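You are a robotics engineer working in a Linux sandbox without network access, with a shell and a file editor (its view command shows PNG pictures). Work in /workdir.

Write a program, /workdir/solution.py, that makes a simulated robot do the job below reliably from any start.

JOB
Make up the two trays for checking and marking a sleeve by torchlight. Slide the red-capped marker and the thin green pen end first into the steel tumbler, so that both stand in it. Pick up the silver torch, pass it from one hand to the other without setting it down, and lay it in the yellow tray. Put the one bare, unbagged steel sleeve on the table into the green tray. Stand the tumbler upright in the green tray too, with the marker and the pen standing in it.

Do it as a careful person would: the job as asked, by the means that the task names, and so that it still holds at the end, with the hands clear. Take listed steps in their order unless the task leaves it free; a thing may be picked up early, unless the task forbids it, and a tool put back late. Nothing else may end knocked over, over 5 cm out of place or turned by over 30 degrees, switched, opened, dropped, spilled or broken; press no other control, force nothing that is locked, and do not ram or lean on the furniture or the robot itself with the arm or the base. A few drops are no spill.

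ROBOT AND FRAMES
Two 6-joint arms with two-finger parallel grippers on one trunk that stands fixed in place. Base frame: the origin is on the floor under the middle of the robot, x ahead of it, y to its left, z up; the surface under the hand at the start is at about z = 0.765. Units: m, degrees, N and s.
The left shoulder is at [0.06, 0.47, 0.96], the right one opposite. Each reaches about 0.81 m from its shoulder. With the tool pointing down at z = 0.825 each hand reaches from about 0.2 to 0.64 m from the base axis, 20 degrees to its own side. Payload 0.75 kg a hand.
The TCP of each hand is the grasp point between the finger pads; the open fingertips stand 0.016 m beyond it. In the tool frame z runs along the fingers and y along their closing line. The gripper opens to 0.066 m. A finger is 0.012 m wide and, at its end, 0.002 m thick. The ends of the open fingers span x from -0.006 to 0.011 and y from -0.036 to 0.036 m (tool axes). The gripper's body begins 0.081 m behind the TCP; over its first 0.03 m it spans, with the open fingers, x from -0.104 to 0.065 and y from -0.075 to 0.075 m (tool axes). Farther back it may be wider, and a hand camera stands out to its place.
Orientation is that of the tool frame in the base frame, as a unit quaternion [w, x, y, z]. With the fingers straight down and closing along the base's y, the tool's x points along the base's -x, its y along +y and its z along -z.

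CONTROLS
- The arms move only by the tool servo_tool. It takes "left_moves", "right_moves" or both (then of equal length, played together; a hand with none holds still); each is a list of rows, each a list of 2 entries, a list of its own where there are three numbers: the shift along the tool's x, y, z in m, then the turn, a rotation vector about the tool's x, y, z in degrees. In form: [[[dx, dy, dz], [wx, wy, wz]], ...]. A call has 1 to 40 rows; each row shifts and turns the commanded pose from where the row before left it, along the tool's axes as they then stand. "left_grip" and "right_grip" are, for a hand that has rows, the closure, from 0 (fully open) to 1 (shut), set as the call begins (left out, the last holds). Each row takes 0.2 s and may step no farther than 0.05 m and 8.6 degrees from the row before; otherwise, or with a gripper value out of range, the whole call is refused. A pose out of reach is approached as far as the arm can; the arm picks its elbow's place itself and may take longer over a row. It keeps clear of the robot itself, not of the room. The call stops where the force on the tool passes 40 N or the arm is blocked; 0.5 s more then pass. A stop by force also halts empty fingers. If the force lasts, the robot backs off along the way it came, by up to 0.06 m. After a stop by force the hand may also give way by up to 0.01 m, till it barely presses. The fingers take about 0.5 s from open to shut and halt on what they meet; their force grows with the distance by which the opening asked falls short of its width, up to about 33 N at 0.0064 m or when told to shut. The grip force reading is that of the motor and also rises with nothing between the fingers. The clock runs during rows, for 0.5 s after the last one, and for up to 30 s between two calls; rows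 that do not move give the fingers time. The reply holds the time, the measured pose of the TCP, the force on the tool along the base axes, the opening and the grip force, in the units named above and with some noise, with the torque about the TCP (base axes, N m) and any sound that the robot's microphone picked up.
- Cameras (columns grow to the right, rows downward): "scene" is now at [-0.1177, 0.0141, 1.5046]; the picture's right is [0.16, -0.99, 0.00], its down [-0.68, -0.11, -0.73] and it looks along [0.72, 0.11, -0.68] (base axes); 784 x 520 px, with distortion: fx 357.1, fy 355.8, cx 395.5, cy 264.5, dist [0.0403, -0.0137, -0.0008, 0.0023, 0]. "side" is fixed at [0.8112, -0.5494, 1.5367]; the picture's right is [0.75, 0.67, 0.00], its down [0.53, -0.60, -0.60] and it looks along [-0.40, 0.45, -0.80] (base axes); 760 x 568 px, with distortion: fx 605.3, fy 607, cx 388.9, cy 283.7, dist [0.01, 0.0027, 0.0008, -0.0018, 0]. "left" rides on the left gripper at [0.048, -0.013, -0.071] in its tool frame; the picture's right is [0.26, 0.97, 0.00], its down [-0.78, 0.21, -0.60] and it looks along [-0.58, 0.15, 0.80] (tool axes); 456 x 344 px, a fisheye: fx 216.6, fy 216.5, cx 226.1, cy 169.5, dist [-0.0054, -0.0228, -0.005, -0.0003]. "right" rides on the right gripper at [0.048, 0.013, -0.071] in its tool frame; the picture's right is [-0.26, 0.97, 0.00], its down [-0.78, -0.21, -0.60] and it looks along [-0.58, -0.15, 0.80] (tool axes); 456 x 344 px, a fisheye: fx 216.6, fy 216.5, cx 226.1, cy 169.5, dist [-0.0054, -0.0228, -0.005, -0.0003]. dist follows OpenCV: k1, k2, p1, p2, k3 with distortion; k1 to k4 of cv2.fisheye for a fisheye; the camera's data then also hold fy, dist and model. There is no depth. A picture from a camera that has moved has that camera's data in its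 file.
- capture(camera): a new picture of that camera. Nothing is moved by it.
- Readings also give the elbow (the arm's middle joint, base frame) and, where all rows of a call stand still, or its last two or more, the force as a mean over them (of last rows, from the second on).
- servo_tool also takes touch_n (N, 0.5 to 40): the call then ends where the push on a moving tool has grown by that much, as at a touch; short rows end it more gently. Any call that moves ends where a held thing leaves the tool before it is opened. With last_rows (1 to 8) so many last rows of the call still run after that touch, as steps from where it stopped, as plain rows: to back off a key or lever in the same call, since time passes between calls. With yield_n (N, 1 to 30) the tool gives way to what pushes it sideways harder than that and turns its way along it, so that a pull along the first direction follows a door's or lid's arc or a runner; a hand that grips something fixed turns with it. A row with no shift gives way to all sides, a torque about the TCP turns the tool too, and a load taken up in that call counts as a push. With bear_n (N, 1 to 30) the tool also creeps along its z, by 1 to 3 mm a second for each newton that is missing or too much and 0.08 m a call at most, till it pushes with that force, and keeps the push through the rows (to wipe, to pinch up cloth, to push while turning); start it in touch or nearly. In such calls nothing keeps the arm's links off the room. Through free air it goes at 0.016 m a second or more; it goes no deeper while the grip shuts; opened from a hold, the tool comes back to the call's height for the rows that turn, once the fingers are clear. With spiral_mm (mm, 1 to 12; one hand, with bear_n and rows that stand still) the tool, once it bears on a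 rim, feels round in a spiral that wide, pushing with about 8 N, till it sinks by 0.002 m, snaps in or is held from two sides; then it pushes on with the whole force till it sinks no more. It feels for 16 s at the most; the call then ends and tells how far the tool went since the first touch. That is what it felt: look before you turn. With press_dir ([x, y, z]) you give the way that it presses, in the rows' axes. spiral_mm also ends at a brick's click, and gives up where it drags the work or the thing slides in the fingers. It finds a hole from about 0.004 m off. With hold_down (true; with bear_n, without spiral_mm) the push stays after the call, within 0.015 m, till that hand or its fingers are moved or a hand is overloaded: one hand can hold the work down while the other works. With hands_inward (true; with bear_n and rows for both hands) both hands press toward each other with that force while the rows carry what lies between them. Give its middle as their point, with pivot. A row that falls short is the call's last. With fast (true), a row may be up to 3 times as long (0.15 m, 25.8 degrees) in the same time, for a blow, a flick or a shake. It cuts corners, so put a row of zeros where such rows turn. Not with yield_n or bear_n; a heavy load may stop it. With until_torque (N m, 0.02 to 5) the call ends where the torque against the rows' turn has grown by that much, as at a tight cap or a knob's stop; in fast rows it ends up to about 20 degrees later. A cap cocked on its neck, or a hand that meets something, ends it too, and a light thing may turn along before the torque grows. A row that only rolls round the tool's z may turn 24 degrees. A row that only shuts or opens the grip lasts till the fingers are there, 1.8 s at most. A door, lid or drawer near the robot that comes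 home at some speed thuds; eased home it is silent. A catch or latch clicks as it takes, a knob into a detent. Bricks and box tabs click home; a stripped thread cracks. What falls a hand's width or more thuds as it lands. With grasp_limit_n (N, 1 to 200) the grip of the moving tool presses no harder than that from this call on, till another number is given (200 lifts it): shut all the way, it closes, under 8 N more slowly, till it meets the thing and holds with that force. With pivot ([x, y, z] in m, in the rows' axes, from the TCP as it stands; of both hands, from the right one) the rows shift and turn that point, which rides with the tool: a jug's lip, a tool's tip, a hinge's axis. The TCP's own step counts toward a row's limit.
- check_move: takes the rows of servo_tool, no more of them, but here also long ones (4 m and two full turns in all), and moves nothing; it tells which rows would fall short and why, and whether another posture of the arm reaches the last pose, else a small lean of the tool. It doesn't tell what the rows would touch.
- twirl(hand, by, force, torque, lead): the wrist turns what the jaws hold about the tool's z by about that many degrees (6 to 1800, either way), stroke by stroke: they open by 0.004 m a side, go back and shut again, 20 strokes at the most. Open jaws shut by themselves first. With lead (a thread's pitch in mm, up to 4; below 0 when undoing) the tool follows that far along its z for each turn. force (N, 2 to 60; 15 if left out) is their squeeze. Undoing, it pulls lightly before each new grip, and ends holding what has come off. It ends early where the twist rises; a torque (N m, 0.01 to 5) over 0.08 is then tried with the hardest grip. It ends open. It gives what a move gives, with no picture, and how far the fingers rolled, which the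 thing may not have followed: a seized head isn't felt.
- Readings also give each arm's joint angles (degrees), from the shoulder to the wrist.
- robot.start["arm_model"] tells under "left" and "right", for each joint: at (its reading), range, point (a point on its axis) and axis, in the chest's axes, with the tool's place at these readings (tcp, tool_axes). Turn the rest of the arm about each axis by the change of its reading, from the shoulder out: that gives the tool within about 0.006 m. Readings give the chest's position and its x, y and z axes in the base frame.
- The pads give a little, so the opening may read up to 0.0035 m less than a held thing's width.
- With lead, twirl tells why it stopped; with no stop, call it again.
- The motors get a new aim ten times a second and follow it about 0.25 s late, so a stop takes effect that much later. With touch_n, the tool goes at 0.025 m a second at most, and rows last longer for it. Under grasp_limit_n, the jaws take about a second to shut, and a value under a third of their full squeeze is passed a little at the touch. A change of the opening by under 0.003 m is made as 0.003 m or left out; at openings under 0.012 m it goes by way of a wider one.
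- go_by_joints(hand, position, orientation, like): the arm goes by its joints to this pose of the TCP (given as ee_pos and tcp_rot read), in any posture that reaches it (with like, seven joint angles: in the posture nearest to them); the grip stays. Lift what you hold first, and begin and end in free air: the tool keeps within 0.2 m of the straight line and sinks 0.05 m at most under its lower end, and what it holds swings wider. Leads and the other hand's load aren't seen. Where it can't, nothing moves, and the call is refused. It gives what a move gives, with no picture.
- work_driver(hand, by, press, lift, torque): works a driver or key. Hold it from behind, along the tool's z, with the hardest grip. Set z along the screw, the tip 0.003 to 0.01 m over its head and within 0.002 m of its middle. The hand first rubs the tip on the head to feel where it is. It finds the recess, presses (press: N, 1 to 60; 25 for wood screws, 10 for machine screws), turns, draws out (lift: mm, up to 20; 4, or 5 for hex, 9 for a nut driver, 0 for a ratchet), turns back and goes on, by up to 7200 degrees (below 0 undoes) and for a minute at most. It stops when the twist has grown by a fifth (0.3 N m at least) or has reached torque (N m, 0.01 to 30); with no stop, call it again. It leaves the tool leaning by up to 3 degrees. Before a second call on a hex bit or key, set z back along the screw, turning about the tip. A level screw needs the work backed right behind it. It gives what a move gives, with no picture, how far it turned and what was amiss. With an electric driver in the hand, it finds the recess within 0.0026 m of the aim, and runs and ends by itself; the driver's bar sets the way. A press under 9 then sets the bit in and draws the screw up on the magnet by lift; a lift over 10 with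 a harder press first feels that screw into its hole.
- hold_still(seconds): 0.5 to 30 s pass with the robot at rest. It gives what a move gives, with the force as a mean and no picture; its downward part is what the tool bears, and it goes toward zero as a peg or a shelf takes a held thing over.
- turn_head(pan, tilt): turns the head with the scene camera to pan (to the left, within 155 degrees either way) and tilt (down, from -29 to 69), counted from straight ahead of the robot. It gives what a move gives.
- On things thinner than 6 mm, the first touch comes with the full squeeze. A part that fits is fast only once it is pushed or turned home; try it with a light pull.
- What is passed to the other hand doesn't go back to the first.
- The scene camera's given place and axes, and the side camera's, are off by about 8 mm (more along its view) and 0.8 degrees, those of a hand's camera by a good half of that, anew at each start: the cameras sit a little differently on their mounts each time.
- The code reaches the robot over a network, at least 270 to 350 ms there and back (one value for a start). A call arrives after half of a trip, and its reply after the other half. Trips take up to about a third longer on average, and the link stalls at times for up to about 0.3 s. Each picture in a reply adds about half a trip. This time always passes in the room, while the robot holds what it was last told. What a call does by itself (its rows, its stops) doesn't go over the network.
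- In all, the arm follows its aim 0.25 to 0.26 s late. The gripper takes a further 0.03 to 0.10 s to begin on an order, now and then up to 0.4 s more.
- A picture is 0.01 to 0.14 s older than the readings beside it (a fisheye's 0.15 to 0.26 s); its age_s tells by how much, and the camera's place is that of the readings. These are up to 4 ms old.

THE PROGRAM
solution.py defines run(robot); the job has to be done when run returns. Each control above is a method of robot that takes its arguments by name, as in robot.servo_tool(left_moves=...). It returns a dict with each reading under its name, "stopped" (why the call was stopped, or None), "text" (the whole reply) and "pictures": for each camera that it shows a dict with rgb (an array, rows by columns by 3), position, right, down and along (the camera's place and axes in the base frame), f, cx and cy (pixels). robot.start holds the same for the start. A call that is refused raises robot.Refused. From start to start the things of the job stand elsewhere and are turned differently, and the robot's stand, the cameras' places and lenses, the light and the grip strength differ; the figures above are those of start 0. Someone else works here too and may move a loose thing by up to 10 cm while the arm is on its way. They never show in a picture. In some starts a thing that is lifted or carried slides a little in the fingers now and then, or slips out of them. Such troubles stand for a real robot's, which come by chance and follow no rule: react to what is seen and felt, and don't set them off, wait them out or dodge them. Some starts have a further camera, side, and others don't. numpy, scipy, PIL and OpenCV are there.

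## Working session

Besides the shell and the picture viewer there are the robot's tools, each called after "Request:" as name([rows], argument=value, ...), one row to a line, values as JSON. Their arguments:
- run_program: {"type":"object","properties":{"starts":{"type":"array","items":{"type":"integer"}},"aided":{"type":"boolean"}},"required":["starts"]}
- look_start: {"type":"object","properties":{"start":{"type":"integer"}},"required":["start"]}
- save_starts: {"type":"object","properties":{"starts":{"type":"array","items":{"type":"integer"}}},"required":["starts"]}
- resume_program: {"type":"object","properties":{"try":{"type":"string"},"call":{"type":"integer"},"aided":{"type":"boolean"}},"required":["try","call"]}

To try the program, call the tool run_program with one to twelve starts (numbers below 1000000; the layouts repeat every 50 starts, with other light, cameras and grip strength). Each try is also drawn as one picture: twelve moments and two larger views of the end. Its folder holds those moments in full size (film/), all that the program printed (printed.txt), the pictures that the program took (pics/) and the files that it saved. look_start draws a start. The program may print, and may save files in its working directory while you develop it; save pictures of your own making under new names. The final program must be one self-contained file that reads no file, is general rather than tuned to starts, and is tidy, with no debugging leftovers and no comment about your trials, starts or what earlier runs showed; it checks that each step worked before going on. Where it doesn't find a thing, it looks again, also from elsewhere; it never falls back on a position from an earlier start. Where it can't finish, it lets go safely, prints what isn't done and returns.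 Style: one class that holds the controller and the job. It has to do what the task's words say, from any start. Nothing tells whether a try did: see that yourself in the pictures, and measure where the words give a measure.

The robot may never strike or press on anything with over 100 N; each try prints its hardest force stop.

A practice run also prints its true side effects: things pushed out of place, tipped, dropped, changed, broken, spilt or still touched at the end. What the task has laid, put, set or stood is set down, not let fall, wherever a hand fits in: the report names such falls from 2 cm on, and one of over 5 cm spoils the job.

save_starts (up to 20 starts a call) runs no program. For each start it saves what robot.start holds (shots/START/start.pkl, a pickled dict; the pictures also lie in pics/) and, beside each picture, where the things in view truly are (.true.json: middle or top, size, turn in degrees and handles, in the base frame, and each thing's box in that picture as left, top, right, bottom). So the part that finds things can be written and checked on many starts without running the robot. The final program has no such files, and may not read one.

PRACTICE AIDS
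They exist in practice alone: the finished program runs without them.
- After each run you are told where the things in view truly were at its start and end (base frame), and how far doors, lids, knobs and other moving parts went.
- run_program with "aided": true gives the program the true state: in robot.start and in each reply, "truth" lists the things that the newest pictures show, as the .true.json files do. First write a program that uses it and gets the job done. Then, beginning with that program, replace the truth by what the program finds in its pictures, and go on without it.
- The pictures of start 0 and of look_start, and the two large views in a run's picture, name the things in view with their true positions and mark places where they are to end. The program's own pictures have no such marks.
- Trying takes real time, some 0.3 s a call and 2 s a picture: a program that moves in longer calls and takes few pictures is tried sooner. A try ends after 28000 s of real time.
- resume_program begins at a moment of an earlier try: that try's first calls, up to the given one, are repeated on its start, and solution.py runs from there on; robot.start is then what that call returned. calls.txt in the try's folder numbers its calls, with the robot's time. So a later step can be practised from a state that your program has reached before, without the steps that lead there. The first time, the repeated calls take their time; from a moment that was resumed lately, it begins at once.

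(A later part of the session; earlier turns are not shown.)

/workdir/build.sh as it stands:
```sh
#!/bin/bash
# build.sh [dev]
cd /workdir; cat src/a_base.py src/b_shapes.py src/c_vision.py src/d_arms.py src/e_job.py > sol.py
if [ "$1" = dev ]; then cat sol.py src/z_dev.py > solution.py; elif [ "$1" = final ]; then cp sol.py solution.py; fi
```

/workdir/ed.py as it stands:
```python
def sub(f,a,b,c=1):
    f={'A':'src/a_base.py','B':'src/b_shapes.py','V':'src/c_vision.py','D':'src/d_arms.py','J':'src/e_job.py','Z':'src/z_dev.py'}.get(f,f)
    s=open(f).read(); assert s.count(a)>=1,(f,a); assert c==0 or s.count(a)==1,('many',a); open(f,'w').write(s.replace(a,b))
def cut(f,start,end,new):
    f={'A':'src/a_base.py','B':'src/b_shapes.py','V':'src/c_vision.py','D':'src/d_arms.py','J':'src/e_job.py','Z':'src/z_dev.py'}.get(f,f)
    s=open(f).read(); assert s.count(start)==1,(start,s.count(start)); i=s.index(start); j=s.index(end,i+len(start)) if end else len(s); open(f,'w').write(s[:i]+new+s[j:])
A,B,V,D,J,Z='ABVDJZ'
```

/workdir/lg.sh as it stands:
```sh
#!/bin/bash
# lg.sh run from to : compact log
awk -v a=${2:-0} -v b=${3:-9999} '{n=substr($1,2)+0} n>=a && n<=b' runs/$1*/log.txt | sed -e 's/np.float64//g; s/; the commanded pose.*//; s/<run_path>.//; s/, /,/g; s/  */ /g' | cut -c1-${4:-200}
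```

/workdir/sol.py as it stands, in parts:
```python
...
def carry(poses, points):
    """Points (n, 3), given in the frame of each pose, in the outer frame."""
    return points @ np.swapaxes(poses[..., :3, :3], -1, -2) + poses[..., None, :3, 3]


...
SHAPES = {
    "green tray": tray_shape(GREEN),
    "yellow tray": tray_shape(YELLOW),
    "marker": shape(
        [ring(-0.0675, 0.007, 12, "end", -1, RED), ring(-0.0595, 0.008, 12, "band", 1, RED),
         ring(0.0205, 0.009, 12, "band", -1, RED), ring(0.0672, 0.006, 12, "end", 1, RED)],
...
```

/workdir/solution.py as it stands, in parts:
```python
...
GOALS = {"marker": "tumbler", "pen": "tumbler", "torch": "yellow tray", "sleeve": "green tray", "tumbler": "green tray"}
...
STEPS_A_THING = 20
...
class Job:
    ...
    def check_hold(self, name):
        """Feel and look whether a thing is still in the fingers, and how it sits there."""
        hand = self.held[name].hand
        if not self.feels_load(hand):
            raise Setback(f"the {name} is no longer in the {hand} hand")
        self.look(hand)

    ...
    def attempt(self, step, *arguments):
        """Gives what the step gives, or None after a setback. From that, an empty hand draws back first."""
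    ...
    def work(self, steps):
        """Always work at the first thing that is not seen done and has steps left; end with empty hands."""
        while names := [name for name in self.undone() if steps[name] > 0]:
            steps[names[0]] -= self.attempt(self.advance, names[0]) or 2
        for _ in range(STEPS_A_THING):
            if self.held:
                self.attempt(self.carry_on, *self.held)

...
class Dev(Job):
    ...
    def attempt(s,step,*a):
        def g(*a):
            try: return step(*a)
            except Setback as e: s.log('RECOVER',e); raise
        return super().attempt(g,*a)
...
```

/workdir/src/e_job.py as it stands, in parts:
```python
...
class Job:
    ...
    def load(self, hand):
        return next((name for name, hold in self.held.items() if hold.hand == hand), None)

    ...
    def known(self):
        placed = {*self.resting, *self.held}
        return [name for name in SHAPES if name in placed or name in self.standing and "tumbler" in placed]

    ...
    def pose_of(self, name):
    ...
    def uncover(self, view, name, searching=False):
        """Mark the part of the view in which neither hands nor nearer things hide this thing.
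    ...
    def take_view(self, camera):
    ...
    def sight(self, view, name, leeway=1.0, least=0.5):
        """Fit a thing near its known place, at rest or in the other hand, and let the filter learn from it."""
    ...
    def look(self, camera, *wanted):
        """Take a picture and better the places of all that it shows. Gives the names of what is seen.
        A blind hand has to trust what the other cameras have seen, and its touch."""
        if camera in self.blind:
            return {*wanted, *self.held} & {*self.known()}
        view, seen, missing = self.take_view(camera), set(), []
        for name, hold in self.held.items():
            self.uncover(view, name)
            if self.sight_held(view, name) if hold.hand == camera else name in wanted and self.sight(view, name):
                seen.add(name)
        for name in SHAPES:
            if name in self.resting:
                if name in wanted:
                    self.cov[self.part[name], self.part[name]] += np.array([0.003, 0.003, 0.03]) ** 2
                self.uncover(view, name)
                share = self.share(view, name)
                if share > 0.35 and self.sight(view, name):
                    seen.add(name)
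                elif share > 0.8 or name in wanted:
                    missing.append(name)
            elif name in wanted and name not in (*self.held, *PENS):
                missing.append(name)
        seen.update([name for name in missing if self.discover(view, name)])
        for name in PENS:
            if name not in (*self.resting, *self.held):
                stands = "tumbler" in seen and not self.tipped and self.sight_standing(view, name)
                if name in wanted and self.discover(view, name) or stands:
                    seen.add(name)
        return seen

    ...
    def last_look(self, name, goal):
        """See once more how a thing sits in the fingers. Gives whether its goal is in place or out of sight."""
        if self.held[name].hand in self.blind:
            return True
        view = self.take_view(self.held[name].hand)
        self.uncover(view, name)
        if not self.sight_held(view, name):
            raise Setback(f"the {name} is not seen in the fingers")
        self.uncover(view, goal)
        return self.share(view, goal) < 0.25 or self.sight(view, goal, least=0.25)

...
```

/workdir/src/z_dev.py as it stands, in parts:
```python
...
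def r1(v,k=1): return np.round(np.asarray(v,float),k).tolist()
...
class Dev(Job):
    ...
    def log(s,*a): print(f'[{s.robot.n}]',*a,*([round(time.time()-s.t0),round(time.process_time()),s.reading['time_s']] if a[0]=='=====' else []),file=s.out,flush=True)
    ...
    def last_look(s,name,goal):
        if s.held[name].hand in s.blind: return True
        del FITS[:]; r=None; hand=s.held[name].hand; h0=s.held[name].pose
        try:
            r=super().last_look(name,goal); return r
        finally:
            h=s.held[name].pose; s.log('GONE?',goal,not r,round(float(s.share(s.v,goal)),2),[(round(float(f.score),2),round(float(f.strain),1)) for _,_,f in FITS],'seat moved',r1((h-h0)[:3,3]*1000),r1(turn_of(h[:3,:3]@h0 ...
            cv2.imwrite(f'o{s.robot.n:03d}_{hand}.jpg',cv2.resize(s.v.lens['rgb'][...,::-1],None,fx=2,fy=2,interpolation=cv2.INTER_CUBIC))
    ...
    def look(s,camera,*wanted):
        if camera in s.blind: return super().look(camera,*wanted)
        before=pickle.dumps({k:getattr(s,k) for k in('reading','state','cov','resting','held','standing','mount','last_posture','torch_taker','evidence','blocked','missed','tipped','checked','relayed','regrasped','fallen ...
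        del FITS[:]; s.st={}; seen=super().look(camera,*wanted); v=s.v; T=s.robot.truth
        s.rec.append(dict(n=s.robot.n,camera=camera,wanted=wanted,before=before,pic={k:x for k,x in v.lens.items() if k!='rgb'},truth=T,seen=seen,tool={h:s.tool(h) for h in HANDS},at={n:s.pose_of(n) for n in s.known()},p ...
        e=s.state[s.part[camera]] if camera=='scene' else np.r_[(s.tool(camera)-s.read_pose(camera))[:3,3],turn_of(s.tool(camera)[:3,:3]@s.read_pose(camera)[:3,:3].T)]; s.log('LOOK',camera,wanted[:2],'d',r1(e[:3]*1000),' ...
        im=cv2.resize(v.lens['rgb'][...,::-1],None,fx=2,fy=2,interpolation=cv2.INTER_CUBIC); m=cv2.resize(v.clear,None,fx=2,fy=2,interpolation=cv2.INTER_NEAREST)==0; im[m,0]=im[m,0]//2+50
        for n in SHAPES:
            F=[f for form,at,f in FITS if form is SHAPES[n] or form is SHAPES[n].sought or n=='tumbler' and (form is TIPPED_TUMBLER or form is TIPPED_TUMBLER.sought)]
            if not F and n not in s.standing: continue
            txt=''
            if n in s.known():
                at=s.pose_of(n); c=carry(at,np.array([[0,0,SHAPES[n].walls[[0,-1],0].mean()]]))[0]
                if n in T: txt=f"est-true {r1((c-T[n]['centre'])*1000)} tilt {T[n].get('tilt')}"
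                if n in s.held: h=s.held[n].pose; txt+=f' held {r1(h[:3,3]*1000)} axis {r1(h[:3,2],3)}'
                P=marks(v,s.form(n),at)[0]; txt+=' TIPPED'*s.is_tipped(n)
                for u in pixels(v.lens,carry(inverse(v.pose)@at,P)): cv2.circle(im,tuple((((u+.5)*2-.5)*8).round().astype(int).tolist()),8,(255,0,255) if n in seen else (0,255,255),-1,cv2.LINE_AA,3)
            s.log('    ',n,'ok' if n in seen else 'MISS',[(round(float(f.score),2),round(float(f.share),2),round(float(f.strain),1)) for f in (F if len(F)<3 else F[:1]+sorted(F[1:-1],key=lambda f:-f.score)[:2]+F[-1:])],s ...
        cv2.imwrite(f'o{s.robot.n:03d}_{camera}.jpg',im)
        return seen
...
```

```bash
cd /workdir; ./lg.sh 030_start155 30 101 170 | grep -v " yellow tray\| green tray \|\] torch\|\] sleeve" | head -120
```

```text
[30] LOOK scene ('marker','tumbler') d [-12.0,-1.0,-0.5] e [-0.2,-0.4,-0.6]
[30] marker ok [(0.09,0.98,1.0),(0.12,0.6,0.7),(0.1,0.54,0.3),(0.02,0.73,0.7)] 2.56 est-true [4.4,5.4,0.2] tilt 90
[30] tumbler ok [(0.58,1.0,0.8)] est-true [3.6,-0.5,-0.5] tilt 0
[30] pen ok [(0.35,1.0,0.8)] est-true [-0.5,-4.0,0.0] tilt 0
[30] ===== pen 286 31 94.5
[31] LOOK scene ('pen','tumbler') d [-13.3,-0.7,-1.0] e [-0.2,-0.4,-0.6]
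[31] marker ok [] 2.77 est-true [5.8,5.7,0.2] tilt 90
[31] tumbler ok [(0.58,1.0,0.5)] est-true [5.0,-0.2,-0.5] tilt 0
[31] pen ok [(0.37,1.0,0.6)] est-true [-0.7,-4.2,0.0] tilt 0
[31] plan_pick left pen tumbler None
[31] plan_pick right pen tumbler (13.33,'gap',0.036,'z',[-0.28,-0.13,-0.95],'x',[-0.87,-0.39,0.31])
[31] plan_pick left pen middle of the table None
[31] plan_pick right pen middle of the table (2.55,'gap',0.036,'z',[-0.28,-0.13,-0.95],'x',[-0.87,-0.39,0.31])
[31] plan_pick right pen middle of the table (2.55,'gap',0.036,'z',[-0.28,-0.13,-0.95],'x',[-0.87,-0.39,0.31])
[32] travel right [0.36,-0.25,0.923] err [0.1,0.5,-6.8] [0.5,1.2,-0.3] q [33.0,19.0,95.0,6.0,84.0,10.0] F [-11.6,-9.4,-0.9] w 0.0655 0.1
[33] LOOK right ('pen',) d [1.9,0.0,0.4] e [-0.8,-0.7,3.3]
[33] marker MISS [] est-true [6.5,6.1,0.2] tilt 90
[33] pen ok [(0.51,1.0,1.1)] est-true [2.7,-3.4,0.0] tilt 0
[33] plan_pick right pen middle of the table (2.09,'gap',0.036,'z',[-0.28,-0.13,-0.95],'x',[-0.86,-0.41,0.31])
[34] travel right [0.359,-0.232,0.842] err [0.5,-0.9,2.1] [-0.3,-0.1,0.3] q [36.0,27.0,96.0,5.0,74.0,11.0] F [1.6,0.3,5.5] w 0.0655 0.0
[35] LOOK right ('pen',) d [1.3,-0.1,-1.2] e [-0.5,-0.9,3.4]
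[35] marker MISS [] est-true [6.8,6.8,0.2] tilt 90
[35] pen ok [(0.55,1.0,0.6)] est-true [2.8,-2.1,0.0] tilt 0
[35] plan_pick right pen middle of the table (2.02,'gap',0.036,'z',[-0.28,-0.13,-0.95],'x',[-0.86,-0.41,0.31])
[36] slide right [0.371,-0.244,0.813] err [0.5,0.3,-0.6] [0.2,-0.2,0.5] q [34.0,31.0,96.0,5.0,70.0,9.0] F [-8.3,-4.9,4.2] w 0.0356 0.1
[37] slide right [0.36,-0.249,0.777] err [0.1,-0.1,3.1] [-0.2,0.2,-0.6] q [34.0,34.0,100.0,5.0,65.0,10.0] F [5.7,2.1,14.0] w 0.0356 0.1
[38] pressed right [0.361,-0.249,0.78] err [-0.8,-0.5,0.3] [-0.3,0.1,-0.8] q [34.0,34.0,100.0,5.0,65.0,10.0] F [8.9,4.8,5.3] w 0.0356 0.1
[39] grip right 0 -> 0.0086 29.7 F [4.5,-0.7,6.2]
[40] LOOK right () d [1.3,-0.0,-1.5] e [-0.4,-0.7,3.6]
[40] marker MISS [] est-true [6.8,6.8,0.2] tilt 90
[40] pen ok [(0.6,0.49,1.2),(0.61,0.51,1.2)] est-true [2.1,-1.3,-1.5] tilt 37 held [3.9,-0.6,13.9] axis [0.932,-0.01,0.363]
[41] slide right [0.361,-0.252,0.83] err [-0.2,3.1,-2.2] [0.2,-0.1,0.0] q [34.0,28.0,99.0,5.0,72.0,11.0] F [1.1,0.2,-8.2] w 0.0086 30.1
[42] LOOK right () d [1.5,-0.2,-1.1] e [-0.5,-0.7,3.4]
[42] marker MISS [] est-true [6.8,6.8,0.2] tilt 90
[42] pen ok [(0.63,0.48,0.5),(0.61,0.51,1.2)] est-true [2.8,-1.0,1.0] tilt 37 held [4.6,-0.3,12.3] axis [0.954,-0.004,0.3]
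[43] travel right [0.38,-0.008,0.835] err [-2.5,-0.2,0.2] [0.1,0.4,-0.0] q [51.0,40.0,74.0,16.0,53.0,137.0] F [-9.9,-13.6,2.7] w 0.0086 30.4
[44] slide right [0.38,-0.008,0.823] err [-0.8,0.3,0.7] [-0.1,0.0,0.1] q [51.0,41.0,74.0,16.0,52.0,136.0] F [-2.4,-2.4,5.6] w 0.0086 30.2
[45] slide right [0.38,-0.008,0.78] err [-0.3,-0.9,-0.1] [-0.3,0.5,0.2] q [51.0,46.0,75.0,17.0,47.0,134.0] F [-5.9,-5.6,4.9] w 0.0086 30.2
[45] pressed right [0.38,-0.008,0.78] err [-0.3,-0.9,-0.1] [-0.3,0.5,0.2] q [51.0,46.0,75.0,17.0,47.0,134.0] F [-5.9,-5.6,4.9] w 0.0086 30.2
[46] grip right 0.036 -> 0.0356 0.1 F [-1.1,-1.9,6.9]
[47] slide right [0.381,-0.029,0.846] err [-1.3,-1.0,-3.1] [-0.5,0.0,-0.1] q [49.0,37.0,79.0,16.0,52.0,135.0] F [9.6,13.7,-5.7] w 0.0356 0.2
[48] travel right [0.28,-0.47,1.06] err [-0.2,-0.3,4.8] [0.3,-1.6,0.2] q [-1.0,-28.0,116.0,2.0,90.0,2.0] F [11.7,1.8,3.4] w 0.0356 0.0
[49] grip right 0.066 -> 0.0659 0.1 F [7.2,1.2,1.3]
[50] LOOK scene ('pen','tumbler') d [-14.1,-1.8,-2.0] e [-0.4,-0.5,-0.3]
[50] marker ok [] 2.36 est-true [8.4,5.9,0.2] tilt 90
[50] tumbler ok [(0.56,1.0,0.3)] est-true [5.8,1.1,-0.5] tilt 0
[50] pen ok [(0.4,1.0,0.5)] est-true [-0.9,-0.2,1.0] tilt 36
[50] plan_pick left pen tumbler (8.16,'gap',0.036,'z',[0.0,-0.17,-0.98],'x',[0.0,-0.98,0.17])
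[50] plan_pick right pen tumbler (21.97,'gap',0.036,'z',[-0.0,0.31,-0.95],'x',[-0.0,0.95,0.31])
[50] plan_pick left pen tumbler (8.16,'gap',0.036,'z',[0.0,-0.17,-0.98],'x',[0.0,-0.98,0.17])
[51] travel left [0.382,0.038,0.928] err [2.3,0.4,-5.8] [-0.1,1.5,-0.2] q [-50.0,35.0,65.0,-8.0,73.0,-139.0] F [-13.9,18.2,-1.9] w 0.0659 0.0
[51] plan_pick left pen tumbler (6.89,'gap',0.036,'z',[0.0,-0.17,-0.98],'x',[0.0,-0.98,0.17])
[52] travel left [0.382,0.063,0.844] err [-1.1,-1.2,-2.0] [0.2,0.1,0.1] q [-44.0,30.0,96.0,-35.0,38.0,-109.0] F [14.1,-14.5,-5.3] w 0.0659 0.0
[52] plan_pick left pen tumbler (7.11,'gap',0.036,'z',[0.0,-0.17,-0.98],'x',[0.0,-0.98,0.17])
[53] slide left [0.382,0.058,0.815] err [1.9,0.9,3.6] [-0.4,0.0,-0.1] q [-49.0,38.0,80.0,-8.0,54.0,-135.0] F [-14.0,15.7,1.5] w 0.036 0.2
[54] slide left [0.382,0.051,0.777] err [1.4,-2.3,3.0] [-0.1,-0.2,0.7] q [-50.0,43.0,79.0,-8.0,50.0,-136.0] F [-16.1,19.9,8.6] w 0.0356 0.0
[55] pressed left [0.382,0.052,0.78] err [2.1,-5.0,0.0] [-0.4,-0.7,0.8] q [-50.0,43.0,79.0,-8.0,49.0,-137.0] F [-10.8,13.5,4.0] w 0.036 0.0
[56] grip left 0 -> 0.0079 29.9 F [-12.3,16.4,2.5]
[57] slide left [0.384,0.046,0.829] err [-2.5,2.0,-5.0] [0.6,0.7,0.0] q [-50.0,39.0,77.0,-7.0,56.0,-138.0] F [-2.6,2.2,-8.6] w 0.0079 30.2
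[58] travel left [0.51,0.101,0.959] err [0.6,1.5,1.4] [-0.4,-0.3,0.1] q [-28.0,27.0,85.0,-53.0,43.0,79.0] F [20.4,-10.8,-2.2] w 0.0079 30.0
[59] travel left [0.63,0.101,1.039] err [-2.5,1.1,0.4] [0.3,-0.1,0.0] q [-19.0,46.0,60.0,-99.0,57.0,109.0] F [-23.5,9.3,1.0] w 0.0079 30.1
[60] slide left [0.63,0.101,1.027] err [1.1,-1.6,0.8] [-0.0,-0.1,0.0] q [-19.0,47.0,59.0,-100.0,57.0,110.0] F [-24.0,8.7,1.3] w 0.0079 29.8
[61] slide left [0.624,0.097,0.889] err [0.7,-0.8,1.9] [0.0,0.1,0.1] q [-20.0,60.0,62.0,-109.0,61.0,127.0] F [-20.4,8.4,7.2] w 0.0079 29.6
[62] pressed left [0.624,0.097,0.889] err [1.0,-2.4,3.6] [-0.0,-0.3,0.1] q [-20.0,60.0,62.0,-110.0,61.0,127.0] F [-23.7,9.5,7.6] w 0.0079 30.4
[63] grip left 0.036 -> 0.036 0.1 F [-7.3,3.0,4.8]
[64] slide left [0.607,0.162,0.894] err [0.3,-0.8,-7.6] [0.2,1.2,-0.1] q [-13.0,55.0,76.0,-108.0,68.0,133.0] F [21.2,-5.9,-12.1] w 0.036 0.1
[65] travel left [0.28,0.47,1.06] err [-2.8,1.9,6.4] [-0.5,-1.9,-0.3] q [1.0,-28.0,116.0,-0.0,91.0,1.0] F [12.4,-1.8,5.9] w 0.036 0.0
[66] grip left 0.066 -> 0.0659 0.1 F [11.6,-1.7,6.0]
[67] LOOK scene ('pen','tumbler') d [-15.0,-1.7,-2.2] e [-0.4,-0.6,-0.3]
[67] marker ok [] 2.36 est-true [9.2,8.1,-0.3] tilt 90
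[67] tumbler ok [(0.59,1.0,0.3)] est-true [6.5,1.1,-0.5] tilt 0
[67] pen MISS [(0.06,0.05,0.0),(0.04,0.05,0.0),(0.02,0.29,0.0),(0.04,0.06,0.0)] 0.39 est-true [0.4,-104.3,60.9] tilt 162
[68] travel right [0.439,-0.119,0.92] err [2.3,-1.5,-8.1] [-0.0,1.0,-0.2] q [41.0,36.0,65.0,2.0,80.0,2.0] F [-12.6,-11.4,-0.9] w 0.0659 0.1
[69] LOOK right ('tumbler','pen') d [0.7,1.8,0.2] e [-0.9,-1.6,2.5]
[69] marker ok [] 2.15 est-true [3.5,6.5,0.1] tilt 90
[69] tumbler ok [(0.56,1.0,1.4)] est-true [5.0,0.5,-0.5] tilt 0
[69] pen MISS [(0.06,0.13,0.0),(0.04,0.03,0.0),(0.04,0.12,0.0),(0.04,0.06,0.0)] 0.0 est-true [-14.0,-98.5,69.0] tilt 162
[70] travel right [0.399,-0.039,0.88] err [-1.3,0.4,0.1] [0.2,-0.0,0.2] q [51.0,44.0,56.0,2.0,80.0,11.0] F [-14.7,-17.3,-1.9] w 0.0659 0.1
[71] LOOK right ('tumbler','pen') d [1.2,1.5,-0.6] e [-1.0,-1.6,2.8]
[71] marker ok [] 3.49 est-true [11.5,6.0,0.5] tilt 90
[71] tumbler ok [(0.6,1.0,0.7)] est-true [3.5,-2.0,-0.5] tilt 0
[71] pen MISS [(0.09,0.2,0.3),(0.12,0.14,0.2),(0.03,0.04,0.0)] 0.0 est-true [-15.5,-101.0,69.0] tilt 162
[72] travel right [0.28,-0.47,1.06] err [-1.5,1.0,7.0] [-0.3,-1.2,0.3] q [-0.0,-28.0,116.0,1.0,91.0,2.0] F [10.1,1.7,4.3] w 0.0659 0.1
[73] LOOK scene ('pen',) d [-17.2,-1.6,-2.6] e [-0.5,-0.7,-0.2]
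[73] marker ok [] 2.37 est-true [12.6,9.3,0.3] tilt 90
[73] tumbler ok [(0.58,1.0,1.1)] est-true [4.6,-0.8,-0.5] tilt 0
[73] pen MISS [(0.05,0.04,0.0),(0.04,0.27,0.0),(0.03,0.05,0.0),(0.01,0.06,0.0)] 0.01 est-true [-14.4,-99.8,69.0] tilt 162
[75] LOOK scene ('pen',) d [-17.4,-1.2,-0.9] e [-0.3,-0.5,-0.3]
[75] marker ok [] 2.8 est-true [14.7,8.9,0.3] tilt 90
[75] tumbler ok [(0.55,1.0,1.0)] est-true [4.9,-0.1,-0.5] tilt 0
[75] pen MISS [(0.03,0.25,0.0),(0.04,0.16,0.0),(0.04,0.12,0.0),(0.0,0.27,0.0)] 0.0 est-true [-14.1,-99.1,69.0] tilt 162
[77] LOOK scene ('pen',) d [-15.0,-1.1,-2.5] e [-0.6,-0.7,-0.2]
[77] marker ok [] 3.4 est-true [3.4,4.0,0.3] tilt 90
[77] tumbler ok [(0.61,1.0,0.8)] est-true [4.8,0.3,-0.5] tilt 0
[77] pen MISS [(0.04,0.07,0.0),(0.04,0.07,0.0)] 0.29 est-true [-14.2,-98.7,69.0] tilt 162
[78] travel right [0.278,-0.159,1.01] err [3.6,1.3,-1.7] [0.5,0.9,-0.2] q [53.0,5.0,94.0,3.0,81.0,1.0] F [-7.3,-11.2,-6.1] w 0.0659 0.0
[79] LOOK right ('pen',) d [1.6,1.3,0.7] e [-0.9,-1.5,2.9]
[79] marker MISS [] est-true [3.6,4.2,0.3] tilt 90
[79] pen MISS [] est-true [-13.9,-98.6,69.0] tilt 162
[80] travel right [0.404,-0.309,1.01] err [-0.5,-1.1,-1.1] [-0.4,-0.3,0.2] q [24.0,4.0,95.0,1.0,81.0,2.0] F [12.4,6.6,1.5] w 0.0659 0.0
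[81] LOOK right ('pen',) d [2.7,0.0,2.1] e [-1.4,-1.0,2.6]
[81] marker MISS [] est-true [3.9,4.3,0.3] tilt 90
[81] pen MISS [] est-true [-13.7,-98.4,69.0] tilt 162
[82] travel right [0.439,-0.503,1.01] err [0.4,1.6,1.5] [0.1,0.3,0.3] q [-5.0,5.0,94.0,2.0,82.0,2.0] F [-9.9,1.4,-4.5] w 0.0659 0.0
[83] LOOK right ('pen',) d [1.9,-1.5,1.9] e [-1.6,-0.2,2.6]
[83] marker MISS [] est-true [3.9,4.3,0.3] tilt 90
[83] pen MISS [] est-true [-13.7,-98.4,69.0] tilt 162
[84] travel right [0.28,-0.47,1.06] err [-1.0,-1.0,2.5] [0.2,-1.1,-0.4] q [-1.0,-28.0,117.0,2.0,90.0,2.0] F [11.1,-1.5,4.3] w 0.0659 0.0
[86] LOOK scene ('pen','tumbler') d [-17.5,-0.5,-2.4] e [-0.6,-0.7,-0.2]
[86] marker ok [] 2.42 est-true [4.5,4.8,0.3] tilt 90
[86] tumbler ok [(0.61,1.0,0.4)] est-true [5.9,1.0,-0.5] tilt 0
[86] pen MISS [(0.1,0.13,0.0),(0.08,0.12,0.0),(0.04,0.05,0.0),(0.04,0.05,0.0)] 0.02 est-true [-13.1,-98.0,69.0] tilt 162
[87] travel right [0.434,-0.113,0.92] err [0.7,-0.1,-8.9] [0.1,1.1,-0.3] q [43.0,36.0,66.0,3.0,80.0,2.0] F [-14.8,-14.2,-3.3] w 0.0659 0.0
[88] LOOK right ('tumbler','pen') d [1.4,1.6,-0.2] e [-0.8,-1.8,2.5]
[88] marker ok [] 2.37 est-true [4.8,3.8,0.3] tilt 90
[88] tumbler ok [(0.51,1.0,1.2)] est-true [6.3,-0.0,-0.5] tilt 0
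[88] pen MISS [] 0.0 est-true [-12.7,-99.0,69.0] tilt 162
[89] travel right [0.394,-0.033,0.88] err [-3.0,-2.5,-1.6] [-0.4,0.3,0.2] q [52.0,44.0,56.0,2.0,81.0,10.0] F [-13.8,-19.4,-1.9] w 0.0659 0.1
[90] LOOK right ('tumbler','pen') d [1.4,1.6,-0.3] e [-0.8,-1.7,3.0]
[90] marker ok [] 3.68 est-true [3.2,2.4,0.3] tilt 90
```

```bash
cd /workdir; cat > p.py <<'EOF'
from ed import *
sub(J,'''        A blind hand has to trust what the other cameras have seen, and its touch."""
        if camera in self.blind:
            return {*wanted, *self.held} & {*self.known()}
''','''        A blind hand has to trust what the other cameras have seen; the head looks at its load."""
        if camera in self.blind:
            for name in self.held:
                view = self.take_view("scene")
                self.uncover(view, name)
                self.sight(view, name)
            return {*wanted, *self.held} & {*self.known()}
''')
sub(J,'''        if self.held[name].hand in self.blind:
            return True
''','''        if self.held[name].hand in self.blind:
            return name in self.look(self.held[name].hand)
''')
sub(Z,"        if s.held[name].hand in s.blind: return True\n","        if s.held[name].hand in s.blind: return super().last_look(name,goal)\n")
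sub(Z,"        if camera in s.blind: return super().look(camera,*wanted)\n","""        if camera in s.blind:
            del FITS[:]; r=super().look(camera,*wanted)
            for n in s.held:
                c=carry(s.pose_of(n),np.array([[0,0,SHAPES[n].walls[[0,-1],0].mean()]]))[0]; T=s.robot.truth
                s.log('BLIND',n,[(round(float(f.score),2),round(float(f.share),2),round(float(f.strain),1)) for _,_,f in FITS],n in T and r1((c-T[n]['centre'])*1000))
            return r
""")
EOF
python p.py; ./build.sh dev; awk 'length>120' src/[a-e]*.py; python -c "import solution"
```

```text
(no output)
```

Request:
run_program(starts=[161,155,171,172,173,174,175,176,177,178,179,180], aided=true)

```text
start 161: the program ran to its end; ended at 419 s after 171 calls; force stops 0; side effects: none; picture: runs/031_start161/film.png
truly, at the start (base frame, m): marker pen middle [0.401, -0.237, 0.774], turned 95.0 degrees; tumbler top [0.545, 0.038, 0.769], turned -92.0 degrees; pen middle [0.355, -0.105, 0.77], turned 82.0 degrees; torch middle [0.363, 0.225, 0.787], turned -70.0 degrees; yellow sample tray top [0.547, -0.175, 0.767], turned 115.0 degrees; bare steel sleeve middle [0.382, 0.036, 0.782], turned 57.0 degrees; green bore-ok tray top [0.539, 0.238, 0.767], turned 79.0 degrees; steel tumbler middle [0.545, 0.038, 0.814], turned -92.0 degrees; green bore-ok tray middle [0.539, 0.238, 0.782], turned 79.0 degrees; yellow sample tray middle [0.547, -0.175, 0.782], turned 115.0 degrees
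truly, at the end (base frame, m): marker pen middle [0.548, 0.207, 0.839], turned 81.0 degrees; tumbler top [0.536, 0.198, 0.773], turned -64.0 degrees; pen middle [0.529, 0.187, 0.835], turned -106.0 degrees; torch middle [0.553, -0.189, 0.786], turned 112.0 degrees; yellow sample tray top [0.549, -0.186, 0.767], turned 115.0 degrees; bare steel sleeve middle [0.549, 0.282, 0.786], turned 94.0 degrees; green bore-ok tray top [0.539, 0.238, 0.767], turned 79.0 degrees; steel tumbler middle [0.536, 0.198, 0.818], turned -64.0 degrees; green water bottle middle [0.5, -0.72, 0.891], turned 90.0 degrees
Setback: the left hand was stopped in row 9 (left hand): the held thing left the tool; the commanded pose is now the measured one.
Done: both trays are made up.

start 155: the program ran to its end; ended at 386 s after 164 calls; force stops 0; side effects: none; picture: runs/031_start155/film.png
truly, at the start (base frame, m): marker pen middle [0.414, -0.118, 0.774], turned 84.0 degrees; tumbler top [0.611, 0.057, 0.769], turned -134.0 degrees; pen middle [0.35, -0.251, 0.77], turned -154.0 degrees; torch middle [0.41, 0.198, 0.787], turned -137.0 degrees; yellow sample tray top [0.516, -0.221, 0.767], turned 94.0 degrees; bare steel sleeve middle [0.498, 0.013, 0.782], turned 156.0 degrees; green bore-ok tray top [0.56, 0.22, 0.767], turned 90.0 degrees; steel tumbler middle [0.611, 0.057, 0.814], turned -134.0 degrees; yellow sample tray middle [0.516, -0.221, 0.782], turned 94.0 degrees; green bore-ok tray middle [0.56, 0.22, 0.782], turned 90.0 degrees; bagged steel sleeve middle [0.713, -0.189, 0.783], turned -172.0 degrees
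truly, at the end (base frame, m): marker pen middle [0.589, 0.252, 0.84], turned -178.0 degrees; tumbler top [0.574, 0.258, 0.773], turned -138.0 degrees; pen middle [0.562, 0.258, 0.835], turned 21.0 degrees; torch middle [0.524, -0.229, 0.787], turned 97.0 degrees; yellow sample tray top [0.521, -0.223, 0.767], turned 94.0 degrees; bare steel sleeve middle [0.566, 0.178, 0.786], turned 167.0 degrees; green bore-ok tray top [0.56, 0.22, 0.767], turned 90.0 degrees; steel tumbler middle [0.574, 0.258, 0.818], turned -138.0 degrees; lid middle [0.5, -0.72, 1.013], turned 90.0 degrees; green water bottle middle [0.5, -0.72, 0.891], turned 90.0 degrees
Setback: the right hand closed to 0.000 m on the pen.
Done: both trays are made up.

start 171: the program ran to its end; ended at 522 s after 209 calls; force stops 0; side effects: none; picture: runs/031_start171/film.png
truly, at the start (base frame, m): marker pen middle [0.362, -0.234, 0.774], turned -88.0 degrees; tumbler top [0.636, -0.065, 0.769], turned 0.0 degrees; pen middle [0.519, -0.27, 0.77], turned 84.0 degrees; torch middle [0.422, 0.101, 0.787], turned 102.0 degrees; yellow sample tray top [0.62, -0.25, 0.767], turned 90.0 degrees; bare steel sleeve middle [0.48, -0.123, 0.782], turned -7.0 degrees; green bore-ok tray top [0.604, 0.119, 0.767], turned -87.0 degrees; steel tumbler middle [0.636, -0.065, 0.814], turned 0.0 degrees; green bore-ok tray middle [0.604, 0.119, 0.782], turned -87.0 degrees; yellow sample tray middle [0.62, -0.25, 0.782], turned 90.0 degrees
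truly, at the end (base frame, m): marker pen middle [0.601, 0.08, 0.837], turned -107.0 degrees; tumbler top [0.612, 0.088, 0.773], turned -163.0 degrees; pen middle [0.624, 0.091, 0.836], turned -126.0 degrees; torch middle [0.638, -0.26, 0.787], turned 93.0 degrees; yellow sample tray top [0.617, -0.256, 0.767], turned 89.0 degrees; bare steel sleeve middle [0.609, 0.16, 0.786], turned 57.0 degrees; green bore-ok tray top [0.604, 0.119, 0.767], turned -87.0 degrees; steel tumbler middle [0.612, 0.088, 0.818], turned -163.0 degrees; lid middle [0.55, -0.77, 1.013], turned 90.0 degrees
Setback: the right hand closed to 0.013 m on the tumbler.
Done: both trays are made up.

start 172: the program ran to its end; ended at 421 s after 169 calls; force stops 0; side effects: none; picture: runs/031_start172/film.png
truly, at the start (base frame, m): marker pen middle [0.395, -0.073, 0.774], turned 168.0 degrees; tumbler top [0.568, 0.001, 0.769], turned -122.0 degrees; pen middle [0.359, -0.188, 0.77], turned -85.0 degrees; torch middle [0.384, 0.193, 0.787], turned 47.0 degrees; yellow sample tray top [0.571, -0.217, 0.767], turned 88.0 degrees; bare steel sleeve middle [0.335, 0.039, 0.782], turned -52.0 degrees; green bore-ok tray top [0.545, 0.233, 0.767], turned 83.0 degrees; steel tumbler middle [0.568, 0.001, 0.814], turned -122.0 degrees; yellow sample tray middle [0.571, -0.217, 0.782], turned 88.0 degrees; green bore-ok tray middle [0.545, 0.233, 0.782], turned 83.0 degrees
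truly, at the end (base frame, m): marker pen middle [0.552, 0.176, 0.839], turned 5.0 degrees; tumbler top [0.541, 0.188, 0.773], turned -151.0 degrees; pen middle [0.534, 0.197, 0.835], turned -28.0 degrees; torch middle [0.577, -0.229, 0.786], turned 83.0 degrees; yellow sample tray top [0.572, -0.227, 0.767], turned 88.0 degrees; bare steel sleeve middle [0.555, 0.276, 0.786], turned -26.0 degrees; green bore-ok tray top [0.545, 0.233, 0.767], turned 83.0 degrees; steel tumbler middle [0.541, 0.188, 0.818], turned -151.0 degrees; green water bottle middle [0.5, -0.72, 0.891], turned 90.0 degrees
Setback: the right hand closed to 0.000 m on the marker.
Done: both trays are made up.

start 173: the program ran to its end; ended at 476 s after 193 calls; force stops 0; side effects: none; picture: runs/031_start173/film.png
truly, at the start (base frame, m): marker pen middle [0.325, -0.197, 0.774], turned -79.0 degrees; tumbler top [0.583, -0.041, 0.769], turned 175.0 degrees; pen middle [0.464, -0.172, 0.77], turned -80.0 degrees; torch middle [0.403, 0.207, 0.787], turned 46.0 degrees; yellow sample tray top [0.57, -0.2, 0.767], turned 90.0 degrees; bare steel sleeve middle [0.406, -0.013, 0.782], turned 68.0 degrees; green bore-ok tray top [0.56, 0.22, 0.767], turned 90.0 degrees; steel tumbler middle [0.583, -0.041, 0.814], turned 175.0 degrees; yellow sample tray middle [0.57, -0.2, 0.782], turned 90.0 degrees; green bore-ok tray middle [0.56, 0.22, 0.782], turned 90.0 degrees; bagged steel sleeve middle [0.713, -0.189, 0.783], turned -172.0 degrees; bagged steel sleeve middle [0.713, -0.265, 0.783], turned 112.0 degrees; bagged steel sleeve middle [0.703, -0.345, 0.783], turned 34.0 degrees; bagged steel sleeve middle [0.74, -0.115, 0.783], turned -70.0 degrees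; bagged steel sleeve middle [0.69, -0.425, 0.783], turned 53.0 degrees
truly, at the end (base frame, m): marker pen middle [0.581, 0.257, 0.839], turned -17.0 degrees; tumbler top [0.566, 0.263, 0.773], turned 179.0 degrees; pen middle [0.555, 0.275, 0.836], turned -2.0 degrees; torch middle [0.576, -0.21, 0.786], turned 87.0 degrees; yellow sample tray top [0.57, -0.21, 0.767], turned 90.0 degrees; bare steel sleeve middle [0.57, 0.18, 0.786], turned 108.0 degrees; green bore-ok tray top [0.56, 0.22, 0.767], turned 90.0 degrees; steel tumbler middle [0.566, 0.263, 0.818], turned 179.0 degrees; green water bottle middle [0.5, -0.72, 0.891], turned 90.0 degrees
Setback: the right hand closed to 0.012 m on the tumbler.
Done: both trays are made up.

start 174: the program ran to its end; ended at 382 s after 149 calls; force stops 0; side effects: none; picture: runs/031_start174/film.png
truly, at the start (base frame, m): marker pen middle [0.507, -0.216, 0.774], turned 71.0 degrees; tumbler top [0.603, 0.03, 0.769], turned 98.0 degrees; pen middle [0.359, -0.24, 0.77], turned -88.0 degrees; torch middle [0.406, 0.191, 0.787], turned 115.0 degrees; yellow sample tray top [0.62, -0.2, 0.767], turned 90.0 degrees; bare steel sleeve middle [0.439, -0.022, 0.782], turned -68.0 degrees; green bore-ok tray top [0.599, 0.193, 0.767], turned -102.0 degrees; steel tumbler middle [0.603, 0.03, 0.814], turned 98.0 degrees
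truly, at the end (base frame, m): marker pen middle [0.612, 0.217, 0.84], turned 114.0 degrees; tumbler top [0.611, 0.236, 0.773], turned 162.0 degrees; pen middle [0.622, 0.229, 0.836], turned 119.0 degrees; torch middle [0.636, -0.208, 0.787], turned 94.0 degrees; yellow sample tray top [0.617, -0.204, 0.767], turned 89.0 degrees; bare steel sleeve middle [0.596, 0.153, 0.786], turned -41.0 degrees; green bore-ok tray top [0.599, 0.193, 0.767], turned -101.0 degrees; steel tumbler middle [0.611, 0.236, 0.818], turned 162.0 degrees; green water bottle middle [0.55, -0.72, 0.891], turned 90.0 degrees
Done: both trays are made up.

start 175: the program ran to its end; ended at 392 s after 163 calls; force stops 0; side effects: none; picture: runs/031_start175/film.png
truly, at the start (base frame, m): marker pen middle [0.465, 0.072, 0.774], turned 96.0 degrees; tumbler top [0.648, 0.148, 0.769], turned -58.0 degrees; pen middle [0.361, -0.001, 0.77], turned 83.0 degrees; torch middle [0.413, 0.298, 0.787], turned 50.0 degrees; yellow sample tray top [0.528, -0.119, 0.767], turned 101.0 degrees; bare steel sleeve middle [0.338, 0.132, 0.782], turned -37.0 degrees; green bore-ok tray top [0.56, 0.32, 0.767], turned 90.0 degrees; steel tumbler middle [0.648, 0.148, 0.814], turned -58.0 degrees; yellow sample tray middle [0.528, -0.119, 0.782], turned 101.0 degrees; green bore-ok tray middle [0.56, 0.32, 0.782], turned 90.0 degrees; bagged steel sleeve middle [0.715, 0.36, 0.785], turned 130.0 degrees; bagged steel sleeve middle [0.714, -0.089, 0.783], turned -172.0 degrees
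truly, at the end (base frame, m): marker pen middle [0.556, 0.375, 0.838], turned 84.0 degrees; tumbler top [0.561, 0.365, 0.773], turned -7.0 degrees; pen middle [0.576, 0.371, 0.838], turned -25.0 degrees; torch middle [0.531, -0.132, 0.785], turned 100.0 degrees; yellow sample tray top [0.53, -0.128, 0.767], turned 101.0 degrees; bare steel sleeve middle [0.562, 0.278, 0.786], turned 34.0 degrees; green bore-ok tray top [0.56, 0.32, 0.767], turned 90.0 degrees; steel tumbler middle [0.561, 0.365, 0.818], turned -7.0 degrees; lid middle [0.5, -0.62, 1.013], turned 90.0 degrees; green water bottle middle [0.5, -0.62, 0.891], turned 90.0 degrees; green bore-ok tray middle [0.56, 0.32, 0.782], turned 90.0 degrees
Setback: the left hand closed to 0.012 m on the tumbler.
Done: both trays are made up.

start 176: the program ran to its end; ended at 394 s after 153 calls; force stops 0; side effects: none; picture: runs/031_start176/film.png
truly, at the start (base frame, m): marker pen middle [0.453, -0.207, 0.774], turned 68.0 degrees; tumbler top [0.58, 0.024, 0.769], turned -131.0 degrees; pen middle [0.33, -0.267, 0.77], turned -89.0 degrees; torch middle [0.323, 0.135, 0.787], turned 94.0 degrees; yellow sample tray top [0.57, -0.2, 0.767], turned 90.0 degrees; bare steel sleeve middle [0.381, -0.027, 0.782], turned 7.0 degrees; green bore-ok tray top [0.506, 0.204, 0.767], turned 174.0 degrees; steel tumbler middle [0.58, 0.024, 0.814], turned -131.0 degrees; green bore-ok tray middle [0.506, 0.204, 0.782], turned 174.0 degrees; yellow sample tray middle [0.57, -0.2, 0.782], turned 90.0 degrees
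truly, at the end (base frame, m): marker pen middle [0.461, 0.191, 0.84], turned 120.0 degrees; tumbler top [0.462, 0.207, 0.773], turned 148.0 degrees; pen middle [0.448, 0.2, 0.836], turned 71.0 degrees; torch middle [0.577, -0.206, 0.787], turned 93.0 degrees; yellow sample tray top [0.576, -0.202, 0.767], turned 91.0 degrees; bare steel sleeve middle [0.547, 0.2, 0.786], turned -3.0 degrees; green bore-ok tray top [0.506, 0.204, 0.767], turned 174.0 degrees; steel tumbler middle [0.462, 0.207, 0.818], turned 148.0 degrees; lid middle [0.5, -0.72, 1.013], turned 90.0 degrees; green water bottle middle [0.5, -0.72, 0.891], turned 90.0 degrees
Done: both trays are made up.

start 177: the program ran to its end; ended at 524 s after 208 calls; force stops 0; side effects: none; picture: runs/031_start177/film.png
truly, at the start (base frame, m): marker pen middle [0.467, -0.146, 0.774], turned -75.0 degrees; tumbler top [0.58, 0.051, 0.769], turned -86.0 degrees; pen middle [0.357, -0.14, 0.77], turned -83.0 degrees; torch middle [0.335, 0.19, 0.787], turned 107.0 degrees; yellow sample tray top [0.57, -0.2, 0.767], turned 90.0 degrees; bare steel sleeve middle [0.379, 0.017, 0.782], turned 58.0 degrees; green bore-ok tray top [0.545, 0.224, 0.767], turned -91.0 degrees; steel tumbler middle [0.58, 0.051, 0.814], turned -86.0 degrees; green bore-ok tray middle [0.545, 0.224, 0.782], turned -91.0 degrees; yellow sample tray middle [0.57, -0.2, 0.782], turned 90.0 degrees
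truly, at the end (base frame, m): marker pen middle [0.539, 0.247, 0.841], turned 109.0 degrees; tumbler top [0.547, 0.265, 0.773], turned -129.0 degrees; pen middle [0.553, 0.256, 0.836], turned 98.0 degrees; torch middle [0.573, -0.205, 0.787], turned 94.0 degrees; yellow sample tray top [0.57, -0.203, 0.767], turned 90.0 degrees; bare steel sleeve middle [0.546, 0.182, 0.786], turned 94.0 degrees; green bore-ok tray top [0.545, 0.224, 0.767], turned -91.0 degrees; steel tumbler middle [0.547, 0.265, 0.818], turned -129.0 degrees; green water bottle middle [0.5, -0.72, 0.891], turned 90.0 degrees
Setback: the right hand met something before the torch.
Setback: the right hand met something before the torch.
Done: both trays are made up.

start 178: the program ran to its end; ended at 417 s after 170 calls; force stops 0; side effects: none; picture: runs/031_start178/film.png
truly, at the start (base frame, m): marker pen middle [0.441, -0.21, 0.774], turned -90.0 degrees; tumbler top [0.625, -0.083, 0.769], turned 1.0 degrees; pen middle [0.374, -0.253, 0.77], turned -88.0 degrees; torch middle [0.409, 0.115, 0.787], turned 51.0 degrees; yellow sample tray top [0.609, -0.257, 0.767], turned 88.0 degrees; bare steel sleeve middle [0.412, -0.085, 0.782], turned -83.0 degrees; green bore-ok tray top [0.61, 0.17, 0.767], turned 90.0 degrees; steel tumbler middle [0.625, -0.083, 0.814], turned 1.0 degrees; yellow sample tray middle [0.609, -0.257, 0.782], turned 88.0 degrees; green bore-ok tray middle [0.61, 0.17, 0.782], turned 90.0 degrees
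truly, at the end (base frame, m): marker pen middle [0.624, 0.224, 0.84], turned 66.0 degrees; tumbler top [0.612, 0.212, 0.773], turned 58.0 degrees; pen middle [0.596, 0.21, 0.837], turned 59.0 degrees; torch middle [0.615, -0.268, 0.787], turned 90.0 degrees; yellow sample tray top [0.609, -0.265, 0.767], turned 88.0 degrees; bare steel sleeve middle [0.616, 0.127, 0.786], turned -37.0 degrees; green bore-ok tray top [0.61, 0.17, 0.767], turned 90.0 degrees; steel tumbler middle [0.612, 0.212, 0.818], turned 58.0 degrees
Done: both trays are made up.

start 179: the program ran to its end; ended at 366 s after 149 calls; force stops 0; side effects: none; picture: runs/031_start179/film.png
truly, at the start (base frame, m): marker pen middle [0.342, -0.144, 0.774], turned -102.0 degrees; tumbler top [0.543, -0.051, 0.769], turned -126.0 degrees; pen middle [0.398, -0.321, 0.77], turned 11.0 degrees; torch middle [0.363, 0.155, 0.787], turned 54.0 degrees; yellow sample tray top [0.562, -0.259, 0.767], turned 99.0 degrees; bare steel sleeve middle [0.421, -0.047, 0.782], turned 163.0 degrees; green bore-ok tray top [0.541, 0.137, 0.767], turned -84.0 degrees; steel tumbler middle [0.543, -0.051, 0.814], turned -126.0 degrees; green bore-ok tray middle [0.541, 0.137, 0.782], turned -84.0 degrees; yellow sample tray middle [0.562, -0.259, 0.782], turned 99.0 degrees; bagged steel sleeve middle [0.715, 0.21, 0.785], turned 130.0 degrees
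truly, at the end (base frame, m): marker pen middle [0.549, 0.203, 0.839], turned -48.0 degrees; tumbler top [0.549, 0.189, 0.773], turned -46.0 degrees; pen middle [0.564, 0.185, 0.836], turned 18.0 degrees; torch middle [0.575, -0.267, 0.787], turned 102.0 degrees; yellow sample tray top [0.573, -0.266, 0.767], turned 100.0 degrees; bare steel sleeve middle [0.551, 0.094, 0.786], turned -136.0 degrees; green bore-ok tray top [0.541, 0.137, 0.767], turned -84.0 degrees; steel tumbler middle [0.549, 0.189, 0.818], turned -46.0 degrees; lid middle [0.5, -0.77, 1.013], turned 90.0 degrees; green water bottle middle [0.5, -0.77, 0.891], turned 90.0 degrees
Done: both trays are made up.

start 180: the program ran to its end; ended at 422 s after 173 calls; force stops 0; side effects: none; picture: runs/031_start180/film.png
truly, at the start (base frame, m): marker pen middle [0.431, -0.276, 0.774], turned -95.0 degrees; tumbler top [0.537, 0.034, 0.769], turned -40.0 degrees; pen middle [0.332, -0.159, 0.77], turned 74.0 degrees; torch middle [0.364, 0.197, 0.787], turned -177.0 degrees; yellow sample tray top [0.553, -0.216, 0.767], turned -108.0 degrees; bare steel sleeve middle [0.371, 0.031, 0.782], turned 60.0 degrees; green bore-ok tray top [0.56, 0.22, 0.767], turned 90.0 degrees; steel tumbler middle [0.537, 0.034, 0.814], turned -40.0 degrees; yellow sample tray middle [0.553, -0.216, 0.782], turned -108.0 degrees; green bore-ok tray middle [0.56, 0.22, 0.782], turned 90.0 degrees
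truly, at the end (base frame, m): marker pen middle [0.579, 0.253, 0.84], turned 13.0 degrees; tumbler top [0.561, 0.258, 0.773], turned -36.0 degrees; pen middle [0.549, 0.252, 0.836], turned -121.0 degrees; torch middle [0.554, -0.224, 0.787], turned 76.0 degrees; yellow sample tray top [0.554, -0.221, 0.767], turned -107.0 degrees; bare steel sleeve middle [0.565, 0.175, 0.786], turned 46.0 degrees; green bore-ok tray top [0.56, 0.22, 0.767], turned 90.0 degrees; steel tumbler middle [0.561, 0.258, 0.818], turned -36.0 degrees; lid middle [0.5, -0.72, 1.013], turned 90.0 degrees; green water bottle middle [0.5, -0.72, 0.891], turned 90.0 degrees
Setback: the marker does not sit in the right hand as planned.
Done: both trays are made up.
```

```bash
cd /workdir; cat exp_tail.py; cat exp1.py; grep -h BLIND runs/031_start155/log.txt | cut -c1-120
```

```text
# ---- experiment
import glob,json
def restore(robot,d,n):
    j=Dev(robot); R={r['n']:r for r in pickle.load(open(f'/workdir/runs/{d}/rec.pkl','rb'))}
    for k,v in pickle.loads(R[n]['before']).items():
        if k!='reading': setattr(j,k,v)
    P={}
    for h in HANDS:
        f=f'/workdir/runs/{d}/pics/000_{h}.'; p=json.load(open(f+'json')); p={k:np.array(v) if isinstance(v,list) else v for k,v in p.items()}; p['rgb']=cv2.imread(f+'png')[...,::-1].copy(); P[h]=p
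    j.robot.start=dict(robot.start,pictures=P); j.lens=P; j.robot.n=n
    return j
def run(robot):
    j=restore(robot,*RESUME)
    try: experiment(j)
    except Exception: j.log(traceback.format_exc()); print(traceback.format_exc()[-700:])
    pickle.dump(j.rec,open('rec.pkl','wb'))

RESUME=('026_start120',207)
def experiment(j):
    j.reading=j.robot.hold_still(seconds=0.5)
    if 'head pan, tilt' not in j.reading: print('no head')
    j.attempt(j.check_all)
    print(j.checked)
[82] BLIND torch [(0.48, 0.35, 0.7)] [3.0, -0.7, -2.0]
[84] BLIND torch [(0.59, 0.34, 0.8)] [3.1, 1.0, -2.1]
[86] BLIND torch [(0.52, 0.23, 2.5)] [9.9, 10.4, -6.9]
[117] BLIND sleeve [(0.52, 0.39, 0.5)] [1.2, 1.4, -0.8]
[120] BLIND sleeve [(0.64, 0.42, 0.8)] [1.7, 2.0, 1.5]
[122] BLIND sleeve [(0.68, 0.55, 1.0)] [0.8, 3.9, -1.8]
[124] BLIND sleeve [(0.6, 0.52, 0.7)] [2.2, 4.3, -0.0]
[141] BLIND tumbler [(0.58, 0.52, 1.2)] [3.1, -0.7, 0.9]
[144] BLIND tumbler [(0.8, 0.57, 1.3)] [1.8, 1.8, 2.4]
[146] BLIND tumbler [(0.59, 0.75, 1.5)] [1.7, 6.7, -6.9]
[148] BLIND tumbler [(0.52, 0.76, 0.8)] [0.9, 5.6, -3.7]
[152] BLIND tumbler [(0.37, 0.77, 1.0)] [1.2, 5.4, -4.1]
```

```bash
cd /workdir; cat > exp1.py <<'EOF'

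RESUME=('030_start161',111)
def experiment(j):
    j.check_hold("sleeve")
    j.work(dict.fromkeys(GOALS, STEPS_A_THING))
    j.attempt(j.check_all)
    print(j.checked, j.fallen)
EOF
./build.sh dev; cat exp_tail.py exp1.py >> solution.py
```

```text
(no output)
```

Request:
resume_program(try="030_start161", call=110, aided=true)

```text
start 161: the program ran to its end; ended at 406 s after 61 calls; force stops 0; side effects: none; picture: runs/032_start161/film.png
truly, at the start (base frame, m): marker pen middle [0.401, -0.237, 0.774], turned 95.0 degrees; tumbler top [0.545, 0.038, 0.769], turned -92.0 degrees; pen middle [0.355, -0.105, 0.77], turned 82.0 degrees; torch middle [0.363, 0.225, 0.787], turned -70.0 degrees; yellow sample tray top [0.547, -0.175, 0.767], turned 115.0 degrees; bare steel sleeve middle [0.382, 0.036, 0.782], turned 57.0 degrees; green bore-ok tray top [0.539, 0.238, 0.767], turned 79.0 degrees; steel tumbler middle [0.545, 0.038, 0.814], turned -92.0 degrees; green bore-ok tray middle [0.539, 0.238, 0.782], turned 79.0 degrees; yellow sample tray middle [0.547, -0.175, 0.782], turned 115.0 degrees
truly, at the end (base frame, m): marker pen middle [0.545, 0.278, 0.84], turned 81.0 degrees; tumbler top [0.532, 0.265, 0.773], turned -50.0 degrees; pen middle [0.521, 0.258, 0.837], turned -113.0 degrees; torch middle [0.555, -0.181, 0.787], turned 118.0 degrees; yellow sample tray top [0.545, -0.179, 0.767], turned 114.0 degrees; bare steel sleeve middle [0.516, 0.185, 0.786], turned 104.0 degrees; green bore-ok tray top [0.522, 0.226, 0.767], turned 79.0 degrees; steel tumbler middle [0.532, 0.265, 0.818], turned -50.0 degrees; green bore-ok tray middle [0.522, 0.226, 0.782], turned 79.0 degrees; bagged steel sleeve middle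 [0.715, 0.26, 0.785], turned 130.0 degrees; milky bag middle [0.716, 0.278, 0.767]; milky bag middle [0.719, 0.268, 0.766]; light blue rag middle [0.674, 0.513, 0.774], its own corners [[0.725, 0.489, 0.768], [0.745, 0.604, 0.768], [0.592, 0.592, 0.768], [0.582, 0.433, 0.769]], 79% lying open; green water bottle middle [0.5, -0.72, 0.891], turned 90.0 degrees; bagged steel sleeve middle [0.79, 0.066, 0.783], turned 47.0 degrees
Setback: the left hand was stopped in row 18 (left hand): the held thing left the tool; the commanded pose is now the measured one.
{'pen', 'tumbler', 'marker', 'sleeve', 'torch'} set()
```

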